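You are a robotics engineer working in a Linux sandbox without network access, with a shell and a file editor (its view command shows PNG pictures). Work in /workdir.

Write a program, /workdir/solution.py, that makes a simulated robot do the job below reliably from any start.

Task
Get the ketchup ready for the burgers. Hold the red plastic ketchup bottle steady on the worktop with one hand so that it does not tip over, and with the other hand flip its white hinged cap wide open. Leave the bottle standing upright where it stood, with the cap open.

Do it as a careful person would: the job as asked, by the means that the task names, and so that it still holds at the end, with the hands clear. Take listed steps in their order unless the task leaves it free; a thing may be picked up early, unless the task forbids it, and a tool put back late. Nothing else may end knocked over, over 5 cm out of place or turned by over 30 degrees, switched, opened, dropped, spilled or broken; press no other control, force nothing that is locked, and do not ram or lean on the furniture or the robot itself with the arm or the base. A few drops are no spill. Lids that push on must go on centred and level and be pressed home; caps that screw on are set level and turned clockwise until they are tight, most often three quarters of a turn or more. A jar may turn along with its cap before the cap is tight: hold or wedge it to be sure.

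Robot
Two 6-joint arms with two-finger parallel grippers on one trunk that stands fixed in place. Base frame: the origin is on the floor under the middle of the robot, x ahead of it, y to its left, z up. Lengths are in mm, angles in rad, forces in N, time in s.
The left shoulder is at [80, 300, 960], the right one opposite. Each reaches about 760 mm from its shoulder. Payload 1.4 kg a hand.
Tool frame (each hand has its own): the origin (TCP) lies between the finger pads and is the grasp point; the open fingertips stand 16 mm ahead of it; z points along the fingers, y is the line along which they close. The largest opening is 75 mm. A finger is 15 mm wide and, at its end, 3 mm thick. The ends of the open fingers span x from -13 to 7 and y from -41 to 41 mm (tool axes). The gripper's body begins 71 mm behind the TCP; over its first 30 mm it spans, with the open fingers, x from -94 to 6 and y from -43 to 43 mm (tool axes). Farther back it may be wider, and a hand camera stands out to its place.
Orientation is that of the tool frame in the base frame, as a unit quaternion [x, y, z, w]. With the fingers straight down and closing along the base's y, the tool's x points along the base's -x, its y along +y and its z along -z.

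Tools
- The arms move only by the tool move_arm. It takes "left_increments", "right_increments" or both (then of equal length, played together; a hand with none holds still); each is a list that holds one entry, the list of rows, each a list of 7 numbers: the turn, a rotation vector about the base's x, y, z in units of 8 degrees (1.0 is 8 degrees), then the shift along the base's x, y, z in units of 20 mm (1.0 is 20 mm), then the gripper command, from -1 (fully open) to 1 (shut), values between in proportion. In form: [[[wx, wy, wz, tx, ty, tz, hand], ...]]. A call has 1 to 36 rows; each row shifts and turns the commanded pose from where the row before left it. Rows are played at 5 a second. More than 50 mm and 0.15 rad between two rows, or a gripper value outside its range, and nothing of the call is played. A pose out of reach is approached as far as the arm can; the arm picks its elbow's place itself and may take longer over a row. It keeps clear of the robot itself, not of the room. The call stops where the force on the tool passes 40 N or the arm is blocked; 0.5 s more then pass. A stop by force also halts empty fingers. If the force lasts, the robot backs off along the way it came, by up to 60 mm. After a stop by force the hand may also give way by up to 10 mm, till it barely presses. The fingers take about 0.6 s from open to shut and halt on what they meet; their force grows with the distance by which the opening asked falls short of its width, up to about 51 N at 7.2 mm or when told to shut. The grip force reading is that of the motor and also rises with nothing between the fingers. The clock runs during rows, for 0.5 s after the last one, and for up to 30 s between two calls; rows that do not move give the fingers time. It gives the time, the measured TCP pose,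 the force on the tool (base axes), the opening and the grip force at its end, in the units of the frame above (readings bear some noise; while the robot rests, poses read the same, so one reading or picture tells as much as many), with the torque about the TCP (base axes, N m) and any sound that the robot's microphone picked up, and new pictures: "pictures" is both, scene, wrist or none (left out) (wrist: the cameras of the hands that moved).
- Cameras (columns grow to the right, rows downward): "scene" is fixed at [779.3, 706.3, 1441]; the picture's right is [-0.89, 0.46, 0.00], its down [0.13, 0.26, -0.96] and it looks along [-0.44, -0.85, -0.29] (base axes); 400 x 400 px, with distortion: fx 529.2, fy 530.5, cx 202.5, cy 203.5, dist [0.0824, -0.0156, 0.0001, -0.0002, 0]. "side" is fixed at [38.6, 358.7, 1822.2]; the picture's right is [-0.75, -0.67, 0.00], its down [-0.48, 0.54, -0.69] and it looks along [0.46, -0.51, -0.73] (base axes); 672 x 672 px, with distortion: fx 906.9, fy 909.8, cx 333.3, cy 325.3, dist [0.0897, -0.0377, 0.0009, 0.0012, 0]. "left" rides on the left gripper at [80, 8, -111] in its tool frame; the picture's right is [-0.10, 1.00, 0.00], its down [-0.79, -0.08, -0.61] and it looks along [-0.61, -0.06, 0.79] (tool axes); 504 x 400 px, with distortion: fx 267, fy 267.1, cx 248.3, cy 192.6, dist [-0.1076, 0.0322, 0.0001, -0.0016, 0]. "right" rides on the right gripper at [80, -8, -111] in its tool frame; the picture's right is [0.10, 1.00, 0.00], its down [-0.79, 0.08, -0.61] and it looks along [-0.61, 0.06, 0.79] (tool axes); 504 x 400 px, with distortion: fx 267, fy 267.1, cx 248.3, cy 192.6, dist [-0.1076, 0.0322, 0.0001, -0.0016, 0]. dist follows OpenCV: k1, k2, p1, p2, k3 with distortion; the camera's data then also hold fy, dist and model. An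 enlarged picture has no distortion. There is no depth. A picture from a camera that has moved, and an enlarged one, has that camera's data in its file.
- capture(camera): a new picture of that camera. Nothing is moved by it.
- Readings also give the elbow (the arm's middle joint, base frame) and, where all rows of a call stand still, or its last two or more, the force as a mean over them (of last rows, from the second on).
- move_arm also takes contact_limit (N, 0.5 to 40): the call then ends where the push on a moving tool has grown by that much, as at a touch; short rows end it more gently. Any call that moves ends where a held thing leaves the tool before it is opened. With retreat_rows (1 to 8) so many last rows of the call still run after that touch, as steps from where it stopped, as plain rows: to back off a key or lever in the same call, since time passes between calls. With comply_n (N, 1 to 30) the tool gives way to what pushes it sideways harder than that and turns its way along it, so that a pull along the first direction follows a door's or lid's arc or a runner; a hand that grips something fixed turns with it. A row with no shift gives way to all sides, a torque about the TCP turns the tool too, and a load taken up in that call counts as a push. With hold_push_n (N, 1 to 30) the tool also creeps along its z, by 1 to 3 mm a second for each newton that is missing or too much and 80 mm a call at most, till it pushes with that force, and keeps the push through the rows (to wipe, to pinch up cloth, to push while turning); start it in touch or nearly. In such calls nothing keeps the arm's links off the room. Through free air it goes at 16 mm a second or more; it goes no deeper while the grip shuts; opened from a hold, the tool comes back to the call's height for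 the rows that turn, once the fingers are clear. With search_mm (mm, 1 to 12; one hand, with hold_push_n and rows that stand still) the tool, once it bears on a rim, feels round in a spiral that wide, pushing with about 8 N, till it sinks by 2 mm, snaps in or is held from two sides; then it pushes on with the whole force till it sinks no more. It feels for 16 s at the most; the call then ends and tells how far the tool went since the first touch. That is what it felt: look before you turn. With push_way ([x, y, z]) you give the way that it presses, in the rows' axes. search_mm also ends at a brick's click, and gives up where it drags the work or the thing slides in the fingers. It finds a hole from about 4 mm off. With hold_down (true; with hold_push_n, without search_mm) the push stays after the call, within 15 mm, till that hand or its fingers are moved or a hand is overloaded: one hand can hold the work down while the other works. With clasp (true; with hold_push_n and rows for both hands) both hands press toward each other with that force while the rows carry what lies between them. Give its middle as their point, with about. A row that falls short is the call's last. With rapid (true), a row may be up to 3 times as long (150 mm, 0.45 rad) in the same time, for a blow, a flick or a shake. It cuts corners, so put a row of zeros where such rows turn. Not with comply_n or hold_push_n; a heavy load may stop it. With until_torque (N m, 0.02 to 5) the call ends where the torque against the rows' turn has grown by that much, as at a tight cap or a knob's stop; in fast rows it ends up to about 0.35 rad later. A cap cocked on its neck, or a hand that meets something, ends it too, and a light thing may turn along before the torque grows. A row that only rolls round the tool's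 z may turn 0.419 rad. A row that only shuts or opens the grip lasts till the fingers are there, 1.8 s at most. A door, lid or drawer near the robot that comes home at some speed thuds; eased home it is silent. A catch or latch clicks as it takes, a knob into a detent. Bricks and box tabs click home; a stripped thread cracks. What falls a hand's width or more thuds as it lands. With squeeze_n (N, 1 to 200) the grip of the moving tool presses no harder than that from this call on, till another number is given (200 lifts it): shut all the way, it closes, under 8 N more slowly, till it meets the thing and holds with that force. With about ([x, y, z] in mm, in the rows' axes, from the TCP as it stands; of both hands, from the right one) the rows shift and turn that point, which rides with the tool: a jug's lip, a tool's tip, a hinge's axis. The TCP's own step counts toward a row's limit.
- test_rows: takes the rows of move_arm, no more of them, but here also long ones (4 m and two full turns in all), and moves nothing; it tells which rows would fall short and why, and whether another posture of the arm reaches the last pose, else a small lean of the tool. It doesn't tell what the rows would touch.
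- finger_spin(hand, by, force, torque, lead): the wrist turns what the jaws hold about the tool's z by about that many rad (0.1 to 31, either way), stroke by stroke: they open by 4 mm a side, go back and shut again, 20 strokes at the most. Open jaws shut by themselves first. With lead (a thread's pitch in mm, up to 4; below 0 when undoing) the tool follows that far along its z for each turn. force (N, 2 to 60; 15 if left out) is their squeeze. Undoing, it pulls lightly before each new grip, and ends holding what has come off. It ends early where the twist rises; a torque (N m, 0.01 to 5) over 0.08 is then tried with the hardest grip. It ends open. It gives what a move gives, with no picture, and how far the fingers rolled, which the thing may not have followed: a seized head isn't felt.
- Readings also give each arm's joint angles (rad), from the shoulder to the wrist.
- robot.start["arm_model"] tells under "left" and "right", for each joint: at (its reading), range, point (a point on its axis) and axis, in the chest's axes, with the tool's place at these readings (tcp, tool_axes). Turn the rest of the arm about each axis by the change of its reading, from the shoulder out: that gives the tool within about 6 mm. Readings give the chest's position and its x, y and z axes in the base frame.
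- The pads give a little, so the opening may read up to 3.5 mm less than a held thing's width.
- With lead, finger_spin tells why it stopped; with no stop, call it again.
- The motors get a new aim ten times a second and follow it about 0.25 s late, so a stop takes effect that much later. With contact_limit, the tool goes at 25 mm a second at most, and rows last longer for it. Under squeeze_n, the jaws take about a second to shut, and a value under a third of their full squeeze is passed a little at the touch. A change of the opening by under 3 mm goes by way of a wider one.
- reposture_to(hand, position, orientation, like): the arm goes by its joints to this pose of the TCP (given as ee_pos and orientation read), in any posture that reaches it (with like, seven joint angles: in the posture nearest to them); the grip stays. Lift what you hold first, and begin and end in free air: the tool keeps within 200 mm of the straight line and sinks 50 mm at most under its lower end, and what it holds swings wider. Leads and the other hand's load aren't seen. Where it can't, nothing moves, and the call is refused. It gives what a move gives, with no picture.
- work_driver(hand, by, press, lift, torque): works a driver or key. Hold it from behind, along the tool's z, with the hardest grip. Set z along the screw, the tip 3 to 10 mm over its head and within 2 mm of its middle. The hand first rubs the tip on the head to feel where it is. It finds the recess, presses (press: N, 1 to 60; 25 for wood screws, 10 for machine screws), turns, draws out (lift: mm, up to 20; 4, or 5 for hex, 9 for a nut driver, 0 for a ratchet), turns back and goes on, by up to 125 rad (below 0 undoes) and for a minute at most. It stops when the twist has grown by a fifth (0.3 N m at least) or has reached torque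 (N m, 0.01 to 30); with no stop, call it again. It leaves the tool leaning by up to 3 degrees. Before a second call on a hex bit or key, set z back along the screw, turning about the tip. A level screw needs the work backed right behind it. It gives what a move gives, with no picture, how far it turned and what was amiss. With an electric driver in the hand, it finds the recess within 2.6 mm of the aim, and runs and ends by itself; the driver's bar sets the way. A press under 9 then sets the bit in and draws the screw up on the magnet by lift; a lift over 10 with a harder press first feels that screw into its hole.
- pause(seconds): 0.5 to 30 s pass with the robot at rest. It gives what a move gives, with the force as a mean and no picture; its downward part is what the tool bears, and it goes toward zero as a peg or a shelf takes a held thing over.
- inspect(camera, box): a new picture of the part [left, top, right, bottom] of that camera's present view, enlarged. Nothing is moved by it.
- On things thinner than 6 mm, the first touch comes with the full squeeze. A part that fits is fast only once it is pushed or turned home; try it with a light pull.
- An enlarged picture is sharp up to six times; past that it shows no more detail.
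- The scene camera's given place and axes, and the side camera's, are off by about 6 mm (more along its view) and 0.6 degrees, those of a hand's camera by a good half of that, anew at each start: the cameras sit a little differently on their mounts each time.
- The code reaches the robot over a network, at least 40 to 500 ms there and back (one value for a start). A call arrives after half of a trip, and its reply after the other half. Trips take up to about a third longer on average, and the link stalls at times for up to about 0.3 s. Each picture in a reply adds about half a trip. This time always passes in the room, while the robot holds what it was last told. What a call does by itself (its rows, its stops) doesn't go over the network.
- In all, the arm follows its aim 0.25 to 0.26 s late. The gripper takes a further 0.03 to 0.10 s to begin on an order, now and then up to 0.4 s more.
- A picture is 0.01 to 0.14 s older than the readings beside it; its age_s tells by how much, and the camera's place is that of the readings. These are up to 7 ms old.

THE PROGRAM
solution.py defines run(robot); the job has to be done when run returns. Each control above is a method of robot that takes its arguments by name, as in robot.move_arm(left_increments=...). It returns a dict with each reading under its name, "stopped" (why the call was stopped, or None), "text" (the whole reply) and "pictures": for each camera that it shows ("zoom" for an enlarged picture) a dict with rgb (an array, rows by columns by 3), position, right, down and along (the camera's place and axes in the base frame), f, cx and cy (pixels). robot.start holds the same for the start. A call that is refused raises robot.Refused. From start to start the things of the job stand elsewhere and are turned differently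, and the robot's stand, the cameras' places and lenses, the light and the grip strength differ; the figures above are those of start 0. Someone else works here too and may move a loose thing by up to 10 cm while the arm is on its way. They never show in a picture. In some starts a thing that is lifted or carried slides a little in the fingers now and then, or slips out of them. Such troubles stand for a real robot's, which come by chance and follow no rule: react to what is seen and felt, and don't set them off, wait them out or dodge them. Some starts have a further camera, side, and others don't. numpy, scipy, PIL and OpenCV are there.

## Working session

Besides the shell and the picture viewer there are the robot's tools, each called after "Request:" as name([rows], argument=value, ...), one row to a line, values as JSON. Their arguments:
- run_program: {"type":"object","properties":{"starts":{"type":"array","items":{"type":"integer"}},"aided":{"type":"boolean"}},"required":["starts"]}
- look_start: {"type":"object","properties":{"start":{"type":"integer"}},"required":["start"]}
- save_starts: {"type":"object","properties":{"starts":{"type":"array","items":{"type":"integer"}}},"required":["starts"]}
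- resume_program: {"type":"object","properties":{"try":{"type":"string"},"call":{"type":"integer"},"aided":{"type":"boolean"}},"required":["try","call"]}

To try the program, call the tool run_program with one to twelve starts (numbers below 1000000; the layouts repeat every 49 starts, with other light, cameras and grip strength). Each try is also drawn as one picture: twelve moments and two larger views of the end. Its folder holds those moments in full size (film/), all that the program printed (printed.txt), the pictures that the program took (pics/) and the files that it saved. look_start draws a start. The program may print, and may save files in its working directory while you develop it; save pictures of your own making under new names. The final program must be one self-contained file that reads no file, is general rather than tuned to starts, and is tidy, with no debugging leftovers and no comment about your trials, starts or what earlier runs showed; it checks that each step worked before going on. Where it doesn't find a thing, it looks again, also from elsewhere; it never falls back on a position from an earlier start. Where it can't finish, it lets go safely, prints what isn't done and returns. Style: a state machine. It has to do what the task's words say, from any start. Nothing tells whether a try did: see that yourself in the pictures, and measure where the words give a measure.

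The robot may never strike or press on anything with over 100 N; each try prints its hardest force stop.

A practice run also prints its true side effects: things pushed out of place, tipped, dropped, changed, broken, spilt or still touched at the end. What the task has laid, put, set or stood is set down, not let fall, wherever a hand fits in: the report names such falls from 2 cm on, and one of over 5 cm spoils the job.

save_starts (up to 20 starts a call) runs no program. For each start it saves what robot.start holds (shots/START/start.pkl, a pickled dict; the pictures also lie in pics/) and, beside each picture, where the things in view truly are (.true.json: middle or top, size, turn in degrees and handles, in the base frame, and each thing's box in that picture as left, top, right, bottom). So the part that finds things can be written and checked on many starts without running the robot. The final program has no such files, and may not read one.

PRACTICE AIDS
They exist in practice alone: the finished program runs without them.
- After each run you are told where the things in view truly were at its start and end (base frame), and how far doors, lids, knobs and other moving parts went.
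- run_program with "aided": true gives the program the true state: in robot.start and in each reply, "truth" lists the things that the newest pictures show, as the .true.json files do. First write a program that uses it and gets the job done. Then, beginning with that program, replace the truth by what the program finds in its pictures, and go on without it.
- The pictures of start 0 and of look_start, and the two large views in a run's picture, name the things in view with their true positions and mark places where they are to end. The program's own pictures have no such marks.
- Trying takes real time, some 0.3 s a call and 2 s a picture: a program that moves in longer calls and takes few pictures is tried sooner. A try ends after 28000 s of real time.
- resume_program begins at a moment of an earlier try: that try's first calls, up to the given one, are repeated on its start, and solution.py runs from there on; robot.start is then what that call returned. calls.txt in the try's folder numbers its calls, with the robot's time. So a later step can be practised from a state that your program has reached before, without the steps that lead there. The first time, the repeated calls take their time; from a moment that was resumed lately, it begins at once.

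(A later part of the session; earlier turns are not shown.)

```bash
cd /workdir; cat src/a_head.py src/b_vision.py
```

```text
"""Hold the ketchup bottle with one hand and flip its cap wide open with the other.

Lengths are in mm, angles in degrees, forces in N. The bottle's own frame has its origin in the
middle of the foot, x along the broad side, z up, the cap's tab toward -y and its hinge toward +y.
"""
from collections import Counter
from enum import Enum, auto
from itertools import product
from typing import NamedTuple

import cv2
import numpy as np
from scipy.interpolate import PchipInterpolator
from scipy.ndimage import map_coordinates
from scipy.spatial.transform import Rotation

UP = np.array([0.0, 0.0, 1.0])


# ---------------------------------------------------------------- geometry

def unit(v):
    return v / (np.linalg.norm(v, axis=-1, keepdims=True) + 1e-12)


def dot(a, b):
    return (a * b).sum(-1)


def wrap(angle):
    return (angle + 180) % 360 - 180


def level(heading):
    return np.array([np.cos(np.radians(heading)), np.sin(np.radians(heading)), 0.0])


def heading_of(v):
    return np.degrees(np.arctan2(v[1], v[0]))


def turned(axis, angle):
    return Rotation.from_euler(axis, angle, degrees=True).as_matrix()


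def tool_axes(heading, pitch, roll=0.0):
    """Axes of a hand that points along heading and pitch degrees below the level."""
    return Rotation.from_euler("ZYZ", [heading, 90 + pitch, roll], degrees=True).as_matrix()


class Pose(NamedTuple):
    place: np.ndarray
    axes: np.ndarray

    def out(self, points):
        return np.asarray(points, float) @ self.axes.T + self.place

    def into(self, points):
        return (np.asarray(points, float) - self.place) @ self.axes

    def way_to(self, goal):
        turn = Rotation.from_matrix(goal.axes @ self.axes.T).as_rotvec(degrees=True)
        return turn, goal.place - self.place

    @property
    def yaw(self):
        return heading_of(self.axes[:, 0])


# ---------------------------------------------------------------- the bottle's shape

# height, half width, half depth and squareness of the body's cross-sections
SECTIONS = np.array([
    [0, 36.0, 23.0, 2.6], [5, 40.3, 24.9, 2.65], [20, 40.6, 25.7, 2.65], [40, 40.8, 26.2, 2.65],
    [60, 38.7, 25.6, 2.65], [75, 37.5, 25.1, 2.65], [90, 39.4, 25.6, 2.65],
    [110, 40.8, 25.9, 2.65], [128, 40.0, 25.3, 2.65], [140, 35.3, 22.3, 2.65],
    [152, 29.0, 19.8, 2.5], [165, 22.2, 19.8, 2.2], [175, 17.6, 17.8, 2.0], [182, 16.8, 16.8, 2.0]])
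SECTION_AT = PchipInterpolator(SECTIONS[:, 0], SECTIONS[:, 1:])
# side (sign of y), lower edge, upper edge and share of the width; the larger is under the tab
LABELS = ((-1, 25.5, 112.0, 0.949), (1, 30.0, 98.9, 0.880))
CAP_RADIUS = 20.0
SHOULDER = 135.0
COLLAR_FOOT = 181.0
HINGE = np.array([0.0, 20.0, 197.0])
LID_THICKNESS = 8.0


def skin(z, bearing):
    a, b, n = np.moveaxis(SECTION_AT(z), -1, 0)
    r = (np.abs(np.cos(bearing) / a) ** n + np.abs(np.sin(bearing) / b) ** n) ** (-1 / n)
    return np.stack([r * np.cos(bearing), r * np.sin(bearing), z + 0 * r], -1)


def skin_and_normal(z, bearing):
    p = skin(z, bearing)
    return p, unit(np.cross(skin(z, bearing + 1e-3) - p, skin(z + 0.05, bearing) - p))


def label_span(z, share):
    a, b, n = np.moveaxis(SECTION_AT(z), -1, 0)
    return np.arctan2(a * share, b * (1 - share ** n) ** (1 / n))


def border_lines():
    """Points where the red ends on the skin, with normal, tangent and the way out of the red."""
    lines = [(np.full(56, 2.0), np.linspace(-np.pi, np.pi, 56, endpoint=False), -1, 0)]
    for side, low, high, share in LABELS:
        z, across = np.linspace(low + 3, high - 3, 24), np.linspace(-0.95, 0.95, 24)
        middle = side * np.pi / 2
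        lines += [(z, middle + s * label_span(z, share), 0, -s) for s in (1, -1)]
        lines += [(np.full(24, h), middle + across * label_span(h, share), s, 0)
                  for h, s in ((low, 1), (high, -1))]
    parts = []
    for z, bearing, rise, swing in lines:
        p, normal = skin_and_normal(z, bearing)
        out = skin(z + 0.1 * rise, bearing + 0.002 * swing) - p
        parts.append([p, normal, np.gradient(p, axis=0), out])
    return np.concatenate(parts, axis=1)


SKIN = skin_and_normal(np.arange(3, COLLAR_FOOT, 2.0)[:, None], np.linspace(0, 2 * np.pi, 121)[None])
BORDERS = border_lines()


def red_outline(eye):
    """Edges of the red as seen from eye (bottle frame): points and the way out of the red."""
    p, n = SKIN
    facing = dot(eye - p, n)
    i, j = np.nonzero(facing[:, :-1] * facing[:, 1:] < 0)
    share = (facing[i, j] / (facing[i, j] - facing[i, j + 1]))[:, None]
    rim, rim_out = (a[i, j] + share * (a[i, j + 1] - a[i, j]) for a in (p, n))
    bare = np.ones(len(rim), bool)
    for side, low, high, width in LABELS:
        bearing = np.abs(np.arctan2(rim[:, 0], side * rim[:, 1]))
        bare &= ((rim[:, 2] < low - 2) | (rim[:, 2] > high + 2)
                 | (bearing > label_span(rim[:, 2], width) + 0.25))

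    p, n, tangent, out = BORDERS
    view = unit(eye - p)
    across = np.cross(tangent, view)
    across *= np.sign(dot(across, out))[:, None]
    shown = dot(unit(view[:, :2]), unit(n[:, :2])) > 0.3
    points, ways = np.vstack([rim[bare], p[shown]]), np.vstack([rim_out[bare], across[shown]])

    radius = SECTIONS[-1, 1]
    if eye[2] > COLLAR_FOOT:
        radius = CAP_RADIUS
        rise = (COLLAR_FOOT - points[:, 2:]) / (eye[2] - points[:, 2:])
        clear = np.linalg.norm((points + (eye - points) * rise)[:, :2], axis=1) > radius + 1.5
        points, ways = points[clear], ways[clear]
    bearing = np.arctan2(eye[1], eye[0]) + np.linspace(-0.85, 0.85, 30)
    collar = np.c_[radius * np.cos(bearing), radius * np.sin(bearing), np.full(30, COLLAR_FOOT)]
    across = np.cross(np.gradient(collar, axis=0), eye - collar)
    return np.vstack([points, collar]), unit(np.vstack([ways, across * np.sign(across[:, 2:])]))


# ---------------------------------------------------------------- seeing

RED = 0.24  # least (R - G) / (R + G + B) of the bottle's plastic
GOOD_FIT = 0.42  # least share of the outline that has to lie on red edges
FAIR_FIT = 0.28  # the same from close by, where fingers hide some of it


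def sample(image, uv):
    return map_coordinates(image, [uv[..., 1], uv[..., 0]], order=1, mode="nearest")


class View:
    """A picture with its camera."""

    def __init__(self, picture):
        self.rgb = picture["rgb"]
        self.eye = np.array(picture["position"], float)
        self.axes = np.array([picture["right"], picture["down"], picture["along"]], float)
        self.focal = np.array([picture["f"], picture.get("fy", picture["f"])])
        self.centre = np.array([picture["cx"], picture["cy"]])
        self.dist = np.array(picture.get("dist", np.zeros(5)), float)
        self.size = np.array(self.rgb.shape[1::-1])
        smooth = cv2.GaussianBlur(self.rgb.astype(np.float32), (0, 0), 0.8)
        self.red = smooth[..., 0] - 1.25 * smooth[..., 1]
        self.redness = (smooth[..., 0] - smooth[..., 1]) / (smooth.sum(2) + 20)

    def project(self, points):
        q = (np.asarray(points) - self.eye) @ self.axes.T
        x, y = np.moveaxis(q[..., :2] / np.maximum(q[..., 2:], 1), -1, 0)
        k1, k2, p1, p2, k3 = self.dist
        r2 = np.minimum(x * x + y * y, 2.5)
        k = 1 + r2 * (k1 + r2 * (k2 + r2 * k3))
        bent = [x * k + 2 * p1 * x * y + p2 * (r2 + 2 * x * x),
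                y * k + 2 * p2 * x * y + p1 * (r2 + 2 * y * y)]
        return np.stack(bent, -1) * self.focal + self.centre

    def rays(self, uv):
        flat = (np.asarray(uv, float).reshape(-1, 1, 2) - self.centre) / self.focal
        xy = cv2.undistortPoints(flat, np.eye(3), self.dist).reshape(-1, 2)
        return unit(np.c_[xy, np.ones(len(xy))] @ self.axes)

    def scale(self, points):
        """Pixels to the mm at these points."""
        return self.focal[0] / np.maximum((points - self.eye) @ self.axes[2], 1)

    def inside(self, uv, margin=3):
        return ((uv > margin) & (uv < self.size - 1 - margin)).all(-1)


def red_edge_offsets(view, points, ways, reach):
    """Seek the end of the red along each way: offset in mm, way in the picture, whether found."""
    uv, scale = view.project(points), view.scale(points)
    tangent = view.project(points + 0.2 * np.cross(ways, unit(points - view.eye))) - uv
    across = unit(np.c_[tangent[:, 1], -tangent[:, 0]])
    across *= np.sign(dot(across, view.project(points + 0.2 * ways) - uv))[:, None]
    span = int(reach * np.median(scale) + 2)
    steps = np.arange(-span - 4, span + 4.01, 0.5)
    track = uv[:, None] + across[:, None] * steps[None, :, None]
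    red, redness = sample(view.red, track), sample(view.redness, track)
    steps, track = steps[8:-8], track[:, 8:-8]
    drop, before, after = red[:, 6:-10] - red[:, 10:-6], redness[:, 2:-14], redness[:, 14:-2]
    deeper = sample(view.redness, track - (across * 3 * scale[:, None])[:, None])
    edge = ((np.maximum(deeper, before) > 0.22) & (before > 0.14) & (drop > 5)
            & (after < np.minimum(0.6 * before, 0.25)) & view.inside(track))
    row = np.arange(len(points))
    best = np.argmax(np.where(edge, drop, -1) * (1 - 0.4 * np.abs(steps) / span), 1)
    found = edge[row, best] & (best > 0) & (best < len(steps) - 1)
    best = np.clip(best, 1, len(steps) - 2)
    a, b, c = drop[row, best - 1], drop[row, best], drop[row, best + 1]
    pixels = steps[best] + 0.5 * np.clip((a - c) / (2 * np.minimum(a - 2 * b + c, -1e-6)), -1, 1)
    return pixels / scale, across, found


def shown_outline(view, bottle, above):
    points, ways = red_outline(bottle.into(view.eye))
    keep = (points[:, 2] >= above) & view.inside(view.project(bottle.out(points)))
    return bottle.out(points[keep]), ways[keep] @ bottle.axes.T


def fit_bottle(view, bottle, doubt, reaches=(8, 8, 6, 4, 3, 2, 1.5, 1.5), above=0.0):
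    """Lay the bottle's outline on the red edges; gives its pose and the share of edges that fit.

    doubt is how far the given pose may be off: shift, tilt and yaw.
    """
    shift, tilt, yaw = doubt
    stiffness = 1 / np.r_[[shift] * 3, np.radians([tilt, tilt, yaw])] ** 2
    pivot = np.array([0, 0, (above + COLLAR_FOOT) / 2])
    total = np.zeros(6)
    for reach in reaches:
        points, ways = shown_outline(view, bottle, above)
        if len(points) < 30:
            return bottle, 0.0
        offsets, across, found = red_edge_offsets(view, points, ways, reach)
        if found.sum() < 15:
            return bottle, 0.0
        middle, uv = bottle.out(pivot), view.project(points)
        slope = np.stack([dot(view.project(points + 0.1 * e) - uv, across) for e in np.eye(3)], 1)
        slope *= 10 / view.scale(points)[:, None]
        jacobian, offsets = np.c_[slope, np.cross(points - middle, slope)][found], offsets[found]
        prior, step = stiffness * reach ** 2, np.zeros(6)
        for width in (0.6, 0.6, 0.25, 0.25, 0.25, 0.25):
            weighed = jacobian.T / (1 + ((offsets - jacobian @ step) / (reach * width)) ** 2) ** 2
            step = np.linalg.solve(weighed @ jacobian + np.diag(prior),
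                                   weighed @ offsets - prior * total)
        total += step
        axes = Rotation.from_rotvec(step[3:]).as_matrix() @ bottle.axes
        bottle = Pose(middle + step[:3] - axes @ pivot, axes)
    return bottle, np.sum(np.abs(offsets - jacobian @ step) < 0.8) / len(points)


def slide_bottle(view, bottle, span, above=0.0):
    """Shift the bottle, across the view mostly, to where its outline best encloses red."""
    points, ways = (a[::3] for a in shown_outline(view, bottle, above))
    if len(points) < 10:
        return bottle
    ahead = unit(points.mean(0) - view.eye)
    aside = unit(np.cross(ahead, UP))
    steps = np.arange(-span, span + 0.1, 3)
    grid = np.array(np.meshgrid(steps, steps, [-0.3 * span, 0, 0.3 * span])).reshape(3, -1).T
    shifts = grid @ np.array([aside, np.cross(aside, ahead), ahead])
    mask = cv2.GaussianBlur((view.redness > RED).astype(np.float32), (0, 0), 1.5)
    inner, outer = (view.project(points + s * ways + shifts[:, None]) for s in (-3, 3))
    score = (sample(mask, inner) - sample(mask, outer)) * (view.inside(inner) & view.inside(outer))
    return Pose(bottle.place + shifts[np.argmax(score.sum(1))], bottle.axes)


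def red_patches(view):
    """For the largest red patches: level direction, breadth and rise of the top (as slopes)."""
    _, patch, stats, _ = cv2.connectedComponentsWithStats((view.redness > RED).astype(np.uint8))
    area = stats[:, cv2.CC_STAT_AREA]
    for k in 1 + np.argsort(-area[1:])[:3]:
        if area[k] >= 100:
            rays = view.rays(np.argwhere(patch == k)[:, ::-1])
            ahead = unit(rays.mean(0) * [1, 1, 0])
            aside, rise = np.array([np.cross(UP, ahead), UP]) @ rays.T / (rays @ ahead)
            yield ahead, np.ptp(aside) + 3 / view.focal[0], rise.max()


def half_turn(bottle):
    return Pose(bottle.place, bottle.axes @ turned("z", 180))


def tab_evidence(view, bottle):
    """Above zero if the taller label, which is under the tab, lies where this pose has it."""
    evidence = 0.0
    for side in (-1, 1):
        bearing = side * np.pi / 2 + np.linspace(-0.9, 0.9, 19)
        p, n = skin_and_normal(np.array([[102.5], [104.0], [105.5]]), bearing[None])
        uv = view.project(bottle.out(p))
        weight = np.maximum(dot(unit(bottle.into(view.eye) - p), n) - 0.15, 0) * view.inside(uv)
        evidence += side * np.mean(weight * np.sign(sample(view.redness, uv) - RED))
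    return evidence


def find_bottle(view, tilt):
    """Seek the bottle in the whole view; gives its pose or None."""
    doubt = (100, tilt, 25)
    for ahead, breadth, rise in red_patches(view):
        tries = []
        for yaw in range(0, 360, 20):
            axes = turned("z", yaw)
            distance = np.ptp(SKIN[0] @ axes.T @ np.cross(UP, ahead)) / breadth
            guess = Pose(view.eye + distance * (ahead + rise * UP) - COLLAR_FOOT * UP, axes)
            tries.append(fit_bottle(view, guess, doubt, (14, 10, 8, 6, 4, 2.5, 1.5)))
        bottle = max(tries, key=lambda t: t[1])[0]
        if tab_evidence(view, bottle) < 0:
            bottle = half_turn(bottle)
        bottle, share = fit_bottle(view, bottle, doubt)
        if share > GOOD_FIT:
            return bottle
    return None


def fingertip_ray(view, guess):
    """Ray to the dark fingertip that should show near the point guess."""
    corner = view.project(guess).astype(int) - 22
    crop = view.rgb[corner[1]:corner[1] + 47, corner[0]:corner[0] + 44]
    grey = cv2.resize(crop, None, fx=8, fy=8, interpolation=cv2.INTER_CUBIC).mean(2)
    grey = cv2.GaussianBlur(grey, (0, 0), 3)
    dark = grey < (np.percentile(grey, 4) + np.median(grey[:160])) / 2
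    patch = cv2.connectedComponents(dark.astype(np.uint8))[1]
    rows, columns = np.nonzero(patch == 1 + np.bincount(patch[-1], minlength=2)[1:].argmax())
    tip = np.array([columns[rows < rows.min() + 16].mean() + 0.5, rows.min()])
    return view.rays(corner + tip / 8 - 0.5)[0]


def box_around(view, point, radius):
    """The part of the view that shows radius mm around point."""
    half = int(min(radius * view.scale(point), view.size.min() / 2))
    u, v = np.clip(view.project(point), half, view.size - half).astype(int).tolist()
    return [u - half, v - half, u + half, v + half]
```

```bash
cd /workdir; cat src/c_arm.py src/d_job.py
```

```text
# ---------------------------------------------------------------- the arms

FULL_OPENING = 75.0
UPPER_ARM, FOREARM, WRIST_LINK = 264.0, 252.0, 74.0
WRIST_IN_TOOL = np.array([-44.0, 0.0, -166.3])


class Arm:
    """One arm with its camera, and the bottle's pose as that arm's own readings have it."""

    def __init__(self, robot, side, readings):
        self.robot, self.side, self.readings = robot, side, readings
        self.base = np.array([60.0, 300.0 if side == "left" else -300.0, 960.0])
        self.opening = FULL_OPENING
        self.lean = np.eye(3)  # turns the orientation that is read into the true one
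        self.mount = np.zeros(3)  # where the camera truly sits, from its given place (tool axes)
        self.bottle = None
        self.heading = self.pitch = 0.0  # how the hand points at the bottle, in the bottle's frame

    @property
    def pose(self):
        axes = Rotation.from_quat(self.readings[self.side + "_orientation"]).as_matrix()
        return Pose(np.array(self.readings[self.side + "_ee_pos"], float), self.lean @ axes)

    @property
    def width(self):
        return self.readings[self.side + "_grip_width"]

    def strain(self, pose):
        """Near 0 where the arm takes this pose with ease, from 1 on where it is at a limit."""
        wrist, ahead = pose.out(WRIST_IN_TOOL), pose.axes[:, 2]
        outward = unit((wrist - self.base) * [1, 1, 0])
        link = unit(dot(ahead, outward) * outward + ahead[2] * UP)
        span = wrist - WRIST_LINK * link - self.base - 20 * outward
        length = np.linalg.norm(span)
        cosine = (FOREARM ** 2 + length ** 2 - UPPER_ARM ** 2) / (2 * FOREARM * length)
        forearm = np.arctan2(span[2], dot(span, outward)) - np.arccos(np.clip(cosine, -1, 1))
        bend = np.degrees(forearm - np.arctan2(link[2], dot(link, outward))) - 14
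        aside = np.degrees(np.arccos(min(dot(link, ahead), 1)))
        return max((length - 450) / 60, (abs(bend) - 50) / 35, (aside - 45) / 38, 0.0)

    def play(self, steps, **options):
        """Play rows given as (turn, shift); gives why the call was stopped, or None."""
        grip = float(np.clip(1 - 2 * self.opening / FULL_OPENING, -1, 1))
        rows = [np.r_[np.asarray(turn) / 8, np.asarray(shift) / 20, grip].tolist()
                for turn, shift in steps]
        reply = self.robot.move_arm(**{self.side + "_increments": [rows]}, **options)
        self.readings.update(reply)
        return reply["stopped"]

    def grip(self, opening, rows=1, **options):
        self.opening = opening
        return self.play([(np.zeros(3), np.zeros(3))] * rows, **options)

    def spread(self, opening):
        """Open the fingers; a stop by force halts them, so they are told again."""
        for _ in range(4):
            self.grip(opening)
            if self.width > opening - 3:
                return True
        return False

    def follow(self, poses):
        return self.play([a.way_to(b) for a, b in zip(poses, poses[1:])])

    def move(self, goal, step=25.0, **options):
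        turn, shift = self.pose.way_to(goal)
        rows = int(min(36, 1 + max(np.linalg.norm(shift) / step, np.linalg.norm(turn) / 6)))
        return self.play([(turn / rows, shift / rows)] * rows, **options)

    def settle(self, goal, within=1.5, tries=4, step=15.0):
        """The joints are soft, so the rest of the way is asked for again till the hand is there."""
        for _ in range(tries):
            self.move(goal, step)
            if np.linalg.norm(goal.place - self.pose.place) < within:
                break
        return np.linalg.norm(goal.place - self.pose.place)

    def corrected(self, picture):
        view, pose = View(picture), self.pose
        view.eye = pose.out(self.mount) + self.lean @ (view.eye - pose.place)
        view.axes = view.axes @ self.lean.T
        return view

    def look(self):
        return self.corrected(self.robot.capture(camera=self.side)["pictures"][self.side])

    def look_closer(self, view, point, radius):
        reply = self.robot.inspect(camera=self.side, box=box_around(view, point, radius))
        return self.corrected(reply["pictures"]["zoom"])

    def learn_mount(self, view):
        """Place the camera so that the fingertips show where they are."""
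        pose, total, moment = self.pose, np.zeros((3, 3)), np.zeros(3)
        for side in (-1, 1):
            tip = pose.out([6.1, side * (self.width / 2 + 1.95), 16])
            ray = fingertip_ray(view, tip)
            across = np.eye(3) - np.outer(ray, ray)
            total += across
            moment += across @ (tip - view.eye)
        shift = np.linalg.lstsq(total, moment, rcond=None)[0] @ pose.axes
        if np.linalg.norm(shift) < 15:
            self.mount = self.mount + shift

    def learn_lean(self, bottle):
        """The bottle stands upright, so the tilt that it shows is the hand's own."""
        tilt = Rotation.align_vectors([UP], [bottle.axes[:, 2]])[0].as_matrix()
        hand = self.pose.place
        self.lean = tilt @ self.lean
        self.bottle = Pose(hand + tilt @ (bottle.place - hand), tilt @ bottle.axes)

    def at(self, back, height, pitch=None):
        """Pose of the hand that points at the bottle's axis, back mm short of it."""
        axes = tool_axes(self.heading, self.pitch if pitch is None else pitch)
        return Pose(self.bottle.out(height * UP - back * level(self.heading)),
                    self.bottle.axes @ axes)

    def lookout(self, heading):
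        """A pose near the robot, over the worktop's edge, from which the camera surveys it."""
        return Pose(self.base + 215 * level(heading) + 130 * UP, tool_axes(heading, 35))

    def seek(self):
        """Seek the bottle all over the view; gives the evidence for its tab's side, or None."""
        view = self.look()
        bottle = find_bottle(view, 5)
        if bottle is not None:
            view = self.look_closer(view, bottle.out(100 * UP), 140)
            bottle = find_bottle(view, 5)
        if bottle is None:
            return None
        self.learn_lean(bottle)
        return tab_evidence(view, bottle)

    def track(self, span):
        """Find the bottle within span mm of where it was; tells whether it is there."""
        view = self.look()
        guess = slide_bottle(view, self.bottle, span)
        bottle, share = fit_bottle(view, guess, np.array([15, 4, 6]) * span / 30)
        self.share = share
        if share > FAIR_FIT:
            self.learn_lean(bottle)
        return share > FAIR_FIT

    def track_neck(self):
        """Follow the neck, which gives way when the bottle is held; gives the close view or None."""
        view, doubt = self.look(), (3, 0.5, 1)
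        guess = slide_bottle(view, self.bottle, 15, SHOULDER)
        guess = fit_bottle(view, guess, doubt, above=SHOULDER)[0]
        view = self.look_closer(view, guess.out(190 * UP), 65)
        bottle, share = fit_bottle(view, guess, doubt, (4, 3, 2, 1.5, 1.5), SHOULDER)
        self.share = share
        if share < FAIR_FIT:
            return None
        shift = bottle.out(COLLAR_FOOT * UP) - self.bottle.out(COLLAR_FOOT * UP)
        self.bottle = Pose(self.bottle.place + shift, self.bottle.axes)
        return view



# ---------------------------------------------------------------- the job

# places of a hand: mm short of the bottle's axis, and height over the worktop
FAR = (130, 140)
BEFORE_BODY = (72, 118)
ON_BODY = (20, 115)
BEFORE_CAP = (62, 215)
ON_CAP = (4, 177)

HOLD_FORCE = 25
AROUND_CAP = 52  # opening of the fingers
UNLATCHED = 8  # angles of the lid
WIDE_OPEN = 135
LID_STOP = 150


class State(Enum):
    WAKE = auto()
    SURVEY = auto()
    PLAN = auto()
    APPROACH = auto()
    HOLD = auto()
    EXAMINE = auto()
    UNLATCH = auto()
    SWING = auto()
    RELEASE = auto()
    VERIFY = auto()
    RESTART = auto()
    GIVE_UP = auto()
    END = auto()


MOST_VISITS = {State.SURVEY: 5, State.APPROACH: 6, State.UNLATCH: 5, State.SWING: 3,
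               State.EXAMINE: 12}


def lid_middle(angle):
    return HINGE + turned("x", -angle) @ [0, -CAP_RADIUS, LID_THICKNESS / 2]


class Job:
    """Each state is a method that acts, checks how that went and gives the next state."""

    def __init__(self, robot):
        self.robot = robot
        readings = dict(robot.start)
        self.arms = [Arm(robot, side, readings) for side in ("left", "right")]
        self.holder = self.opener = None
        self.lid_angle = 0.0
        self.visits = Counter()

    def run(self):
        state = State.WAKE
        while state is not State.END:
            self.visits[state] += 1
            if self.visits[state] > MOST_VISITS.get(state, np.inf):
                state = State.GIVE_UP
            state = getattr(self, state.name.lower())()

    def wake(self):
        for arm in self.arms:
            arm.learn_mount(arm.corrected(self.robot.start["pictures"][arm.side]))
            place, axes = arm.pose
            outward = heading_of(place - arm.base)
            rise = max(arm.base[2] + 40 - place[2], 0)
            arm.move(Pose(place + rise * UP - 20 * level(outward), axes), 40)
            arm.move(arm.lookout(outward), 40)
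        return State.SURVEY

    def rough_place(self):
        for camera in ("scene", "side"):
            if camera in self.robot.start["pictures"]:
                bottle = find_bottle(View(self.robot.capture(camera=camera)["pictures"][camera]), 1)
                if bottle is not None:
                    return bottle.place
        return None

    def survey(self):
        place, evidence = self.rough_place(), []
        for arm in self.arms:
            toward = -30 * np.sign(arm.base[1]) if place is None else heading_of(place - arm.base)
            for aside in (0, -20, 20):
                arm.move(arm.lookout(toward + aside), 40)
                seen = arm.seek()
                if seen is not None:
                    evidence.append(seen)
                    place = arm.bottle.place
                    break
            else:
                return State.SURVEY
        surer = self.arms[int(np.argmax(evidence))].bottle
        for arm in self.arms:
            if abs(wrap(arm.bottle.yaw - surer.yaw)) > 90:
                arm.bottle = half_turn(arm.bottle)
        return State.PLAN

    def assign(self, heading, skew, pitch):
        """The hands come at right angles; the one that faces a narrow side holds the bottle."""
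        left, right = self.arms
        left.heading, right.heading = heading + skew, heading + skew + 90
        self.holder, self.opener = (right, left) if heading % 180 else (left, right)
        self.holder.pitch, self.opener.pitch = 0, pitch

    def awkwardness(self, choice):
        self.assign(*choice)
        _, skew, pitch = choice
        cost = 0.04 * abs(skew) - 0.002 * pitch
        for arm, places in ((self.holder, (FAR, ON_BODY)), (self.opener, (FAR, BEFORE_CAP, (-10, 205)))):
            poses = [arm.at(*place) for place in places]
            sprawl = max(abs(pose.out(WRIST_IN_TOOL)[1]) for pose in poses) - abs(arm.base[1])
            cost += max(map(arm.strain, poses)) ** 3 + max(sprawl, 0) / 100
        return cost

    def plan(self):
        choices = product((0, 90, 180, 270), range(-15, 16, 5), (0, 5, 10, 15, 20))
        self.assign(*min(choices, key=self.awkwardness))
        return State.APPROACH

    def approach(self):
        holder, opener = self.holder, self.opener
        opener.opening = AROUND_CAP
        for arm in (holder, opener):
            arm.move(arm.at(*FAR))
            if not arm.track(40):
                return State.RESTART
        opener.settle(opener.at(*BEFORE_CAP), 4, 2)
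        for place, span in ((BEFORE_BODY, 20), (ON_BODY, 9)):
            holder.settle(holder.at(*place), 2, 3)
            if not holder.track(span):
                return State.RESTART
        holder.settle(holder.at(*ON_BODY))
        return State.HOLD

    def hold(self):
        self.holder.grip(0, squeeze_n=HOLD_FORCE)
        if not 30 < self.holder.width < 60:
            return State.RESTART
        skew = (self.holder.heading + 45) % 90 - 45
        for arm in self.arms:
            arm.heading -= skew
            arm.bottle = Pose(arm.bottle.place, arm.bottle.axes @ turned("z", skew))
        return State.EXAMINE

    def examine(self):
        opener = self.opener
        opener.settle(opener.at(*BEFORE_CAP), 5, 2)
        view = opener.track_neck()
        if view is None:
            return State.EXAMINE
        self.lid_angle = self.measure(opener, view)
        if self.lid_angle < UNLATCHED:
            return State.UNLATCH
        return State.SWING if self.lid_angle < WIDE_OPEN else State.RELEASE

    def unlatch(self):
        opener = self.opener
        opener.settle(opener.at(45, ON_CAP[1] + 2), 3, 2)
        opener.track_neck()
        opener.settle(opener.at(*ON_CAP), 2, 3)
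        self.note('pre')
        opener.grip(26, 2, squeeze_n=200)
        self.note('pinch')
        opener.spread(AROUND_CAP)
        self.note('open')
        self.draw_back(opener, BEFORE_CAP[0])
        return State.EXAMINE

    def draw_back(self, arm, back):
        height = arm.bottle.into(arm.pose.place)[2]
        arm.move(Pose(arm.at(back, height).place, arm.pose.axes), 15)

    def on_lid(self, angle, pitch):
        axes = self.opener.at(0, 0, pitch).axes
        return Pose(self.opener.bottle.out(lid_middle(angle)) + axes @ [6, 0, 4], axes)

    def swing(self):
        opener, angle = self.opener, self.lid_angle
        way = np.sign(level(opener.heading)[1])
        for _ in range(3):
            pitches = [p for p in range(-15, 31, 5) if opener.strain(self.on_lid(angle + 20, p)) < 0.8 or -10 <= p <= opener.pitch]
            first = min(pitches) if way > 0 else max(pitches)
            stroke = min(np.ptp(pitches), LID_STOP + 5 - angle)
            opener.settle(self.on_lid(angle, first), 2.5, 3)
            self.note('at %d p%d +%d' % (angle, first, stroke), False)
            opener.grip(28, squeeze_n=15)
            if opener.width > 33:
                poses = [self.on_lid(angle + a, first + way * a) for a in np.linspace(0, stroke, 9)]
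                opener.follow(poses)
            held = opener.width > 33
            self.note('swung', False)
            opener.spread(AROUND_CAP)
            angle += stroke
            if not held or angle >= LID_STOP:
                break
        self.draw_back(opener, BEFORE_CAP[0])
        return State.EXAMINE

    def let_go(self):
        holder = self.holder
        self.opener.move(self.opener.at(FAR[0], BEFORE_CAP[1]))
        if holder.opening < FULL_OPENING:
            for opening in np.arange(holder.width + 4, 62, 5):
                holder.grip(opening, 2)
            holder.spread(FULL_OPENING)
        self.draw_back(holder, FAR[0])

    def release(self):
        self.let_go()
        return State.VERIFY

    def verify(self):
        holder = self.holder
        holder.settle(holder.at(100, 205), 5, 2)
        self.measure(holder, holder.track_neck())
        return State.END

    def restart(self):
        self.let_go()
        return State.SURVEY

    def give_up(self):
        if self.holder:
            self.let_go()
        print("Not done")
        return State.END
```

```bash
cd /workdir; cat src/y_dev.py src/y_rand.py src/y_r2.py; cat res.py sheet.py multi.py
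```

```text
class Dev(Job):
    def note(s,tag,pic=True):
        r=s.robot; B=s.opener; click='CLICK' if 'click' in B.readings['text'] else ''
        c=np.array(r.T0['bottle']['centre']) if 'bottle' in r.T0 else None
        if c is None: r.T0=dict(r.T); c=np.array(r.T0['bottle']['centre'])
        r.inspect(camera='scene',box=box_around(View(r.start['pictures']['scene']),c+95*UP,80))
        b,l=r.T['bottle'],r.T['lid']; p=B.bottle.into(B.pose.place)@turned('z',B.heading)
        print(' ',tag,I(np.array(l['pivot'])-r.T0['lid']['pivot']) if pic else '','L%.1f'%l['now'],I(p),'w%.0f'%B.width,click,end=';')
    def plan(s):
        st=super().plan(); print('holder',s.holder.side,'headings',s.holder.heading,s.opener.heading,'pitch',s.opener.pitch); return st
    def measure(s,arm,view):
        a=s.robot.T['lid']['now']; print('\nLID',a,'fit %.2f'%arm.share,'wh',s.holder.width,end=' ')
        if view: s.data.append(dict(view=dict(rgb=view.rgb,position=view.eye,right=view.axes[0],down=view.axes[1],along=view.axes[2],f=view.focal[0],fy=view.focal[1],cx=view.centre[0],cy=view.centre[1]),bottle=tuple(arm.bottle),angle=a,heading=arm.heading))
        return a
    def restart(s): print('RESTART',[getattr(a,'share',None) for a in s.arms]); return super().restart()
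def run(robot):
    r=Logged(robot); j=Dev(r); j.data=[]
    try: j.run()
    finally: r.save(); pickle.dump(j.data,open('lids.pkl','wb'))
class Dev(Job):
    def L(s,cam=None):
        s.robot.capture(camera=cam or s.opener.side); return s.robot.T['lid']['now']
    def loc(s): B=s.opener; return B.bottle.into(B.pose.place)@turned('z',B.heading)
    def hold(s):
        s.anchor=s.holder.pose; return super().hold()
    def keep(s,arm,view):
        a=s.robot.T['lid']['now']
        if view: s.data.append(dict(view=dict(rgb=view.rgb,position=view.eye,right=view.axes[0],down=view.axes[1],along=view.axes[2],f=view.focal[0],fy=view.focal[1],cx=view.centre[0],cy=view.centre[1]),bottle=tuple(arm.bottle),angle=a,heading=arm.heading))
        return a
    def standoff(s):
        B=s.opener
        if np.linalg.norm((s.holder.pose.place-s.anchor.place)[:2])>3: s.holder.play([(np.zeros(3),(s.anchor.place-s.holder.pose.place)*[.5,.5,0])]*2)
        B.settle(B.at(*BEFORE_CAP),6,2); v=B.track_neck(); s.lost=v is None; return s.keep(B,v)
    def reshut(s,a):
        B=s.opener; B.heading=s.H0; B.pitch=15; way=np.sign(level(B.heading)[1]); print(' reshut',end=' ')
        for k in range(6):
            if a>60:
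                first=25 if way>0 else -15
                B.settle(s.on_lid(a,first),2.5,3); B.grip(28,squeeze_n=15)
                B.follow([s.on_lid(a-d,first-way*d) for d in np.linspace(0,42,9)]); print(I(s.loc()),end=''); B.spread(52)
            else:
                B.opening=2; B.move(B.at(62,255)); B.move(B.at(15+way*-18,255)); B.move(B.at(15+way*8,228)); B.move(B.at(15+way*12,190),10); B.move(B.at(20,245)); B.opening=52
            s.draw_back(B,62); a=s.standoff(); print(a,end=' ')
            if a<3: break
        print(); return a<3
    def examine(s):
        B=s.opener; s.H0=B.heading; rng=np.random.default_rng(int(abs(B.pose.place[0]*1000))+SEED); fresh=True
        a=s.standoff()
        for k in range(N):
            if s.lost: print('lost'); break
            P=draw(rng); B.heading=s.H0+P['g']*(1 if B.side=='right' else -1); B.pitch=P['p']
            if B.strain(B.at(P['back'],P['z']))>.85: P['g']=0; B.heading=s.H0
            P.update(a0=a,top=s.robot.T['bottle'].get('top_z'),fresh=fresh,front=bool(level(s.H0)[1]>0)); n0=len(s.robot.log)
            B.settle(B.at(45,P['z']+2),3,2); B.track_neck(); B.settle(B.at(P['back'],P['z']),2,3); P['pre']=s.loc()
            act(s,B,P)
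            P['end']=s.loc(); s.draw_back(B,62); P['a']=a=s.standoff()
            P['stop']=sum('force' in (r.get('stopped') or '') for _,_,r in s.robot.log[n0:]); P['click']=sum('click' in r['text'] for _,_,r in s.robot.log[n0:])
            P['piv']=np.array(s.robot.T['lid']['pivot'])-s.robot.T0['lid']['pivot']; s.res.append(P)
            if a>5:
                fresh=False
                if not s.reshut(a): break
                a=s.robot.T['lid']['now']
        print([round(P['a'],1) for P in s.res]); return State.END
def run(robot):
    r=Logged(robot); j=Dev(r); j.data=[]; j.res=[]
    try: j.run()
    finally: pickle.dump(j.data,open('lids.pkl','wb')); pickle.dump(j.res,open('res.pkl','wb'))
def rows_of(steps,opens): return [np.r_[np.asarray(t)/8,np.asarray(sh)/20,np.clip(1-2*o/75,-1,1)].tolist() for (t,sh),o in zip(steps,opens)]
Z3=np.zeros(3)
def raw(B,steps,opens,**kw): B.readings.update(B.robot.move_arm(**{B.side+'_increments':[rows_of(steps,opens)]},**kw)); B.opening=opens[-1]
def examine(s):
    B=s.opener; s.H0=B.heading; a=s.standoff(); R=B.bottle.axes; ax=-R[:,0]; Y=R[:,1]; way=np.sign(level(B.heading)[1])
    def say(t):
        a=s.L(); T=s.robot.T; print(' ',t,'L',a,'piv',I((np.array(T['lid']['pivot'])-s.robot.T0['lid']['pivot'])@R),int(T['bottle']['top_z'])%100,'at',I(B.bottle.into(B.pose.place)),'F',I(np.array(B.readings[B.side+'_contact_force'])@R),'w%.0f'%B.width,'C'*('click' in B.readings['text']),end=';'); return a
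    def reset():
        B.spread(52); s.draw_back(B,62); a=s.standoff(); print(' ->',a)
        if a>5: s.reshut(a)
    for k in range(3):
        B.settle(B.at(45,182),3,2); B.track_neck(); B.settle(B.at(4 if way>0 else -10,181),2,3); B.grip(28,2,squeeze_n=200); say('pinch'); reset()
        if s.robot.T['bottle']['top_z']<1111: break
    def take(p):
        B.settle(B.at(-3,204,p),1.5,4); B.grip(28,3,squeeze_n=200); say('take')
    p0=0 if way>0 else 10
    take(p0); B.play([(Z3,2*R[:,0])]*6); say('x+12'); B.play([(Z3,-2*R[:,0])]*6); B.play([(Z3,2*Y)]*5); say('y+10'); B.play([(Z3,-2*Y)]*5); B.play([(Z3,3*UP)]*8); say('z+24'); reset()
    take(p0); B.play([(ax*3,Z3)]*7); say('slowrot'); reset()
    take(p0); B.play([(ax*25,Z3)],rapid=True); say('fastrot'); reset()
    if way>0:
        for n in (8,1):
            B.opening=2; B.settle(B.at(55,175,3),3,2); B.track_neck(); B.settle(B.at(37,175,3),1,4); say('under'); B.play([(Z3,110/n*UP)]*n,rapid=n==1); say('tab%d'%n); reset()
    return State.END
Dev.examine=examine
import pickle,glob,sys,numpy as np
def I(v): return ','.join(str(int(round(float(x)))) for x in v)
cond=sys.argv[2] if len(sys.argv)>2 else 'True'
for f in sorted(glob.glob(f'runs/{sys.argv[1]}*/res.pkl')):
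    for k,P in enumerate(pickle.load(open(f,'rb'))):
        if eval(cond,dict(P,k=k)): print(f.split('start')[1][:-8],k,P['mode'],'p%d g%d w%d'%(P['p'],P['g'],P['w']),'a0',P['a0'],int(P['top'] or 0)%100,'|',I(P['pre']),'>',I(P['mid']),'w%.0f'%P['wm'],'|',P['am'],P['ao'],P['a'],'S'*P['stop'],'C'*P['click'],'piv',I(P['piv']))
import sys,glob,cv2,numpy as np,os
# sheet.py run cols width [indices or glob]
run=sys.argv[1]; n=int(sys.argv[2]); w=int(sys.argv[3])
fs=[f for f in sorted(glob.glob(f'runs/{run}/pics/*.png')) if not os.path.basename(f).startswith('000')]
if len(sys.argv)>4: fs=eval('fs'+sys.argv[4]) if sys.argv[4].startswith('[') and ':' in sys.argv[4] else [fs[i] for i in eval(sys.argv[4])]
ims=[]
for f in fs:
    im=cv2.imread(f); k=w/max(im.shape[:2]); im=cv2.resize(im,None,fx=k,fy=k,interpolation=cv2.INTER_AREA if k<1 else cv2.INTER_CUBIC)
    o=np.zeros((w,w,3),np.uint8); o[:im.shape[0],:im.shape[1]]=im; cv2.putText(o,os.path.basename(f)[:-4],(5,18),0,0.55,(0,255,255),1); ims.append(o)
while len(ims)%n: ims.append(ims[0]*0)
cv2.imwrite('pics/a.png',np.vstack([np.hstack(ims[i:i+n]) for i in range(0,len(ims),n)]))
import sys,glob,cv2,numpy as np,os
# multi.py runprefix kind n width : last n pictures of that kind of each start, one row a start
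pre,kind,n,w=sys.argv[1],sys.argv[2],int(sys.argv[3]),int(sys.argv[4]); rows=[]
for r in sorted(glob.glob(f'runs/{pre}*'),key=lambda s:int(s.split('start')[1])):
    fs=[f for f in sorted(glob.glob(f'{r}/pics/*{kind}*.png')) if not os.path.basename(f).startswith('000')]; fs=eval('fs'+sys.argv[5])[:n] if len(sys.argv)>5 else fs[-n:]; ims=[]
    for f in fs:
        im=cv2.imread(f); k=w/max(im.shape[:2]); im=cv2.resize(im,None,fx=k,fy=k,interpolation=cv2.INTER_AREA if k<1 else cv2.INTER_CUBIC); im=(255*(im/255)**.7).astype(np.uint8)
        o=np.zeros((w,w,3),np.uint8); o[:im.shape[0],:im.shape[1]]=im; cv2.putText(o,r.split('start')[1]+' '+os.path.basename(f)[:-4],(5,18),0,0.55,(0,255,255),1); ims.append(o)
    while len(ims)<n: ims.append(np.zeros((w,w,3),np.uint8))
    rows.append(np.hstack(ims))
cv2.imwrite('pics/a.png',np.vstack(rows))
```

```bash
cd /workdir; cat src/z_log.py; cat geo.py; cat t_plan.py; ls runs | tail -20; cat runs/037*start26/printed.txt | head -40
```

```text
# ---- development harness
import pickle
np.set_printoptions(suppress=True,precision=1,linewidth=200)
class Logged:
    def __init__(s,robot): s._r=robot; s.start=robot.start; s.Refused=robot.Refused; s.log=[('start',{},robot.start)]; s.T={}; s.last={}; s.note(robot.start); s.T0=dict(s.T)
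    def note(s,r):
        s.last.update({k:v for k,v in r.items() if k!='pictures'})
        for t in r.get('truth') or []: s.T[t['name'].split()[-1]]=t
    def __getattr__(s,n):
        def f(**kw):
            r=getattr(s._r,n)(**kw); s.log.append((n,kw,r)); s.note(r)
            if r.get('stopped') and 'held thing' not in r['stopped']: print(' F!' if 'force on the tool' in r['stopped'] else r['stopped'][:90],end=' ')
            return r
        return f
    def save(s): pickle.dump(s.log,open('out.pkl','wb'))
def I(v): return str([int(round(float(x))) for x in v]).replace(' ','')
import sys,json,glob; sys.path.insert(0,'/tmp')
from core import *
from scipy.spatial import cKDTree
from functools import lru_cache
@lru_cache(None)
def cloud(w):
    P=[]
    for z in np.arange(16,-59,-2.):
        top=np.interp(-z,[-16,9,29,40,48],[-4,-30,-50,-70,-96]); t=np.interp(-z,[-16,48],[3,27])
        for x in np.linspace(top,6.5,int((6.5-top)/3)+2):
            for y in np.linspace(0,t,int(t/3)+2): P+=[[x,w/2+y,z],[x,-w/2-y,z]]
    def box(a,b): return np.array(np.meshgrid(*[np.linspace(i,j,int(abs(j-i)/3)+2) for i,j in zip(a,b)])).reshape(3,-1).T.tolist()
    P+=box([-90,-w/2-20,-70],[6,w/2+20,-58])+box([-94,-43,-83],[6,43,-71])+box([-94,-17,-101],[-72,17,-83])+box([-72,-28,-190],[-16,28,-83])+box([72,-20,-138],[101,20,-105])+box([-16,-10,-125],[80,10,-112])
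    return np.array(P)
def at(back,z,h,p,roll=0): return Pose(z*UP-back*level(h),tool_axes(h,p,roll))
def gap(A,wa,B,wb):
    a=A.out(cloud(wa)); b=B.out(cloud(wb)); return min(cKDTree(a).query(b,distance_upper_bound=30)[0].min(),30)
def joints(base,pose):
    wrist,ahead=pose.out(WRIST_IN_TOOL),pose.axes[:,2]
    outward=unit((wrist-base)*[1,1,0]); link=unit(dot(ahead,outward)*outward+ahead[2]*UP)
    span=wrist-WRIST_LINK*link-base-20*outward; length=np.linalg.norm(span)
    cosine=(FOREARM**2+length**2-UPPER_ARM**2)/(2*FOREARM*length)
    forearm=np.arctan2(span[2],dot(span,outward))-np.arccos(np.clip(cosine,-1,1))
    return length,np.degrees(forearm-np.arctan2(link[2],dot(link,outward)))-14,np.degrees(np.arccos(min(1,dot(link,ahead))))
def strain(base,pose):
    l,b,a=joints(base,pose); return max((l-450)/60,(abs(b)-50)/35,(a-45)/38,0)
def things(no):
    T={}
    for f in glob.glob(f'shots/{no}/pics/*.true.json'):
        j=json.load(open(f)); j=j['things'] if isinstance(j,dict) else j
        for t in j: T[t['name'].split()[-1]]=t
    return T
if __name__=='__main__':
    print('old',gap(at(12,58,0,25),44,at(10,174,90,22),52),gap(at(12,58,0,25),44,at(8,181,90,22),52),gap(at(12,58,0,25),44,at(0,186,90,2),52))
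    for hb,hz,hp in ((18,112,0),(18,108,4),(18,118,-5),(22,50,25)):
        print(hb,hz,hp,[[int(gap(at(hb,hz,0,hp),44,at(5,175,d,p),52)) for d in (70,75,80,90,100,110)] for p in (8,25)])
from geo import *
bases=[np.array([60,300,960.]),np.array([60,-300,960.])]
def seg(a,b,c): t=np.clip(dot(c-a,b-a)/dot(b-a,b-a),0,1); return np.linalg.norm(a+t*(b-a)-c)
for no in range(49):
    T=things(no); b=Pose(np.r_[T['bottle']['centre'][:2],910.],turned('z',T['bottle']['yaw'])); out=[]
    W=lambda p:Pose(b.out(p.place),b.axes@p.axes)
    for hi,s in ((0,1),(1,-1)):
      for hb in (0,180):
        for off in range(-15,16,5):
          PA=[W(at(k,z,hb+off,0)) for k,z in((90,118),(20,115))]; sa=max(strain(bases[hi],p) for p in PA)
          if sa>1.2: continue
          for D in (90,95,100,110):
            H=hb+off+s*D; g=H-hb-s*90
            front=(hb+s*90)%360==90
            for p in (0,8,15):
              PB=[W(at(70,200,H,p)),W(at(5,176,H,p)),W(at(-26,215,H,0) if front else at(0,208,H,p))]; sb=max(strain(bases[1-hi],q) for q in PB)
              ws=[q.out(WRIST_IN_TOOL)[:2] for q in (PA if hi else PB)]
              d=min(seg(w,bases[1][:2],np.array(T['roll']['centre'][:2])) for w in ws) if 'roll' in T else 999
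              wide=max(abs(q.out(WRIST_IN_TOOL)[1]) for q in PA+PB)
              out.append((sa**3+sb**3+.03*abs(off)+.01*abs(g)+.002*(15-p)+max(wide-260,0)/100,'LR'[hi],'front ' if front else 'behind',int(wrap(hb+b.yaw)),'off',off,'g',g,'p',p,'%.1f %.1f'%(sa,sb),int(wide),int(d)))
    o=min(out) if out else None
    if o is None or o[0]>.12 or o[-1]<170: print(no,b.place[:2].astype(int),*(o[1:] if o else []))
034_start36
034_start38
035_start0
035_start12
035_start17
035_start30
035_start32
035_start33
036_start0
036_start11
036_start19
036_start25
036_start30
036_start38
036_start48
036_start9
037_start10
037_start33
037_start34
037_start36cat: 'runs/037*start26/printed.txt': No such file or directory
```

View /workdir/start0/pics/000_side.png

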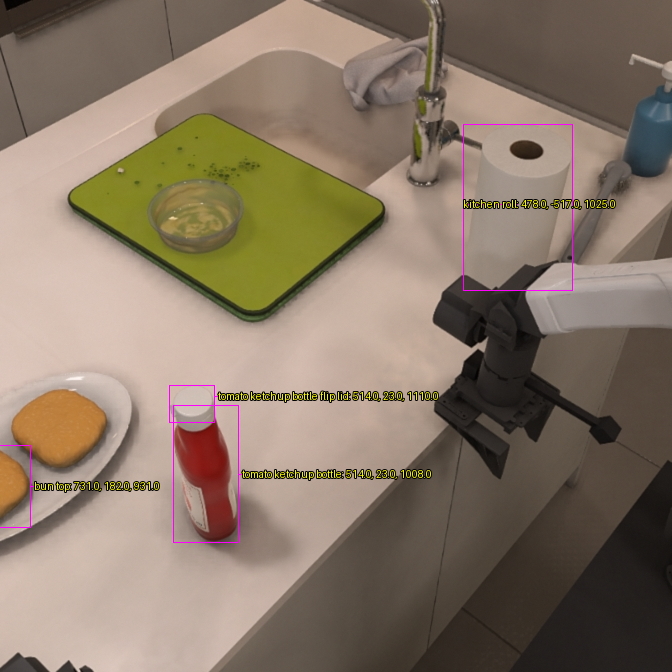

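```bash
cd /workdir; for s in 10 33; do cat runs/037_start$s/printed.txt | cut -c1-700; echo; done
```

```text
  pinch L 0.2 piv [0,-1,-1] 20 at [3,1,216] F [-1,-1,2] w28 C; -> 0.1
  pinch L -0.0 piv [-1,-16,0] 19 at [1,3,215] F [-1,0,0] w28 C; -> -0.0
  pinch L 0.7 piv [-1,-2,-1] 7 at [0,0,210] F [0,-1,2] w28 ; -> 0.8
  take L 0.8 piv [-1,-3,-1] 7 at [1,4,220] F [0,-1,-1] w28 ;  x+12 L 0.8 piv [-1,-2,-1] 7 at [11,6,218] F [-2,4,1] w28 ;  y+10 L 0.8 piv [-2,-2,-1] 7 at [2,11,220] F [1,-5,-1] w28 ;  z+24 L 0.8 piv [-3,-1,-1] 7 at [2,6,231] F [1,0,-3] w28 ; -> 0.8
  take L 1.2 piv [-2,0,-1] 7 at [9,5,220] F [0,1,-1] w28 ;  slowrot L 0.8 piv [-4,-1,-1] 7 at [8,3,220] F [1,-7,-4] w28 ; -> 0.8
  take L 0.9 piv [-3,0,-1] 7 at [9,5,218] F [-1,4,1] w28 ;  fastrot L 0.9 piv [-3,0,-1] 7 at [7,2,221] F [3,-8,-4] w28 ; -> 0.8
  under L 56.0 piv [-1,2,-2] 8 at [1,-36,175] F [0,-3,-2] w2 ;  tab8 L 56.1 piv [-2,1,-2] 6 at [0,-33,290] F [0,-2,-3] w2 ; -> 56.2
 reshut 0.3 
  under L 0.3 piv [4,7,-3] 5 at [0,-37,171] F [2,-5,-2] w2 ;  tab1 L 122.8 piv [5,8,-3] 8 at [-4,-32,283] F [-1,0,1] w2 ; -> 122.8
 reshut [25,0,222]76.1 [11,-1,219]29.1 0.5 

  pinch L -0.0 piv [-3,-27,1] 18 at [-1,-1,198] F [0,-1,1] w28 ; -> -0.0
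  pinch L -0.0 piv [2,-14,0] 16 at [0,6,213] F [0,-1,-1] w28 ; -> -0.0
  pinch L 2.0 piv [5,-9,-1] 8 at [1,-3,179] F [-12,2,4] w34 C; -> 0.7
  take L 0.9 piv [-2,-3,-1] 7 at [2,5,214] F [0,0,1] w28 ;  x+12 L 0.9 piv [-2,-3,-1] 7 at [11,6,214] F [-1,4,3] w28 ;  y+10 L 0.6 piv [-2,-2,-1] 7 at [2,13,214] F [1,-4,-1] w28 ;  z+24 L 0.8 piv [-2,-2,-1] 7 at [1,7,215] F [1,-1,-2] w28 ; -> 0.8
  take L 0.6 piv [-2,-2,-1] 7 at [0,4,214] F [0,-1,0] w28 ;  slowrot L 0.9 piv [-2,-2,-1] 7 at [0,4,218] F [2,-9,-3] w28 ; -> 0.8
  take L 0.8 piv [-2,-1,-1] 7 at [1,4,215] F [1,-2,1] w28 ;  fastrot L 0.9 piv [-2,-1,-1] 7 at [-1,8,217] F [1,-5,-2] w28 ; -> 0.8
  under L 0.8 piv [-3,-1,-1] 7 at [0,-37,175] F [1,-4,-1] w2 ;  tab8 L 58.2 piv [-2,-1,-2] 6 at [1,-34,280] F [0,-2,-2] w2 ; -> 58.3
 reshut 0.3 
  under L 0.3 piv [-2,5,-3] 5 at [0,-36,172] F [0,-4,-1] w2 ;  tab1 L 116.7 piv [-2,4,-2] 7 at [-2,-28,273] F [0,1,0] w2 ; -> 116.7
 reshut [23,3,224]78.2 [12,2,216]34.7 0.3 
```

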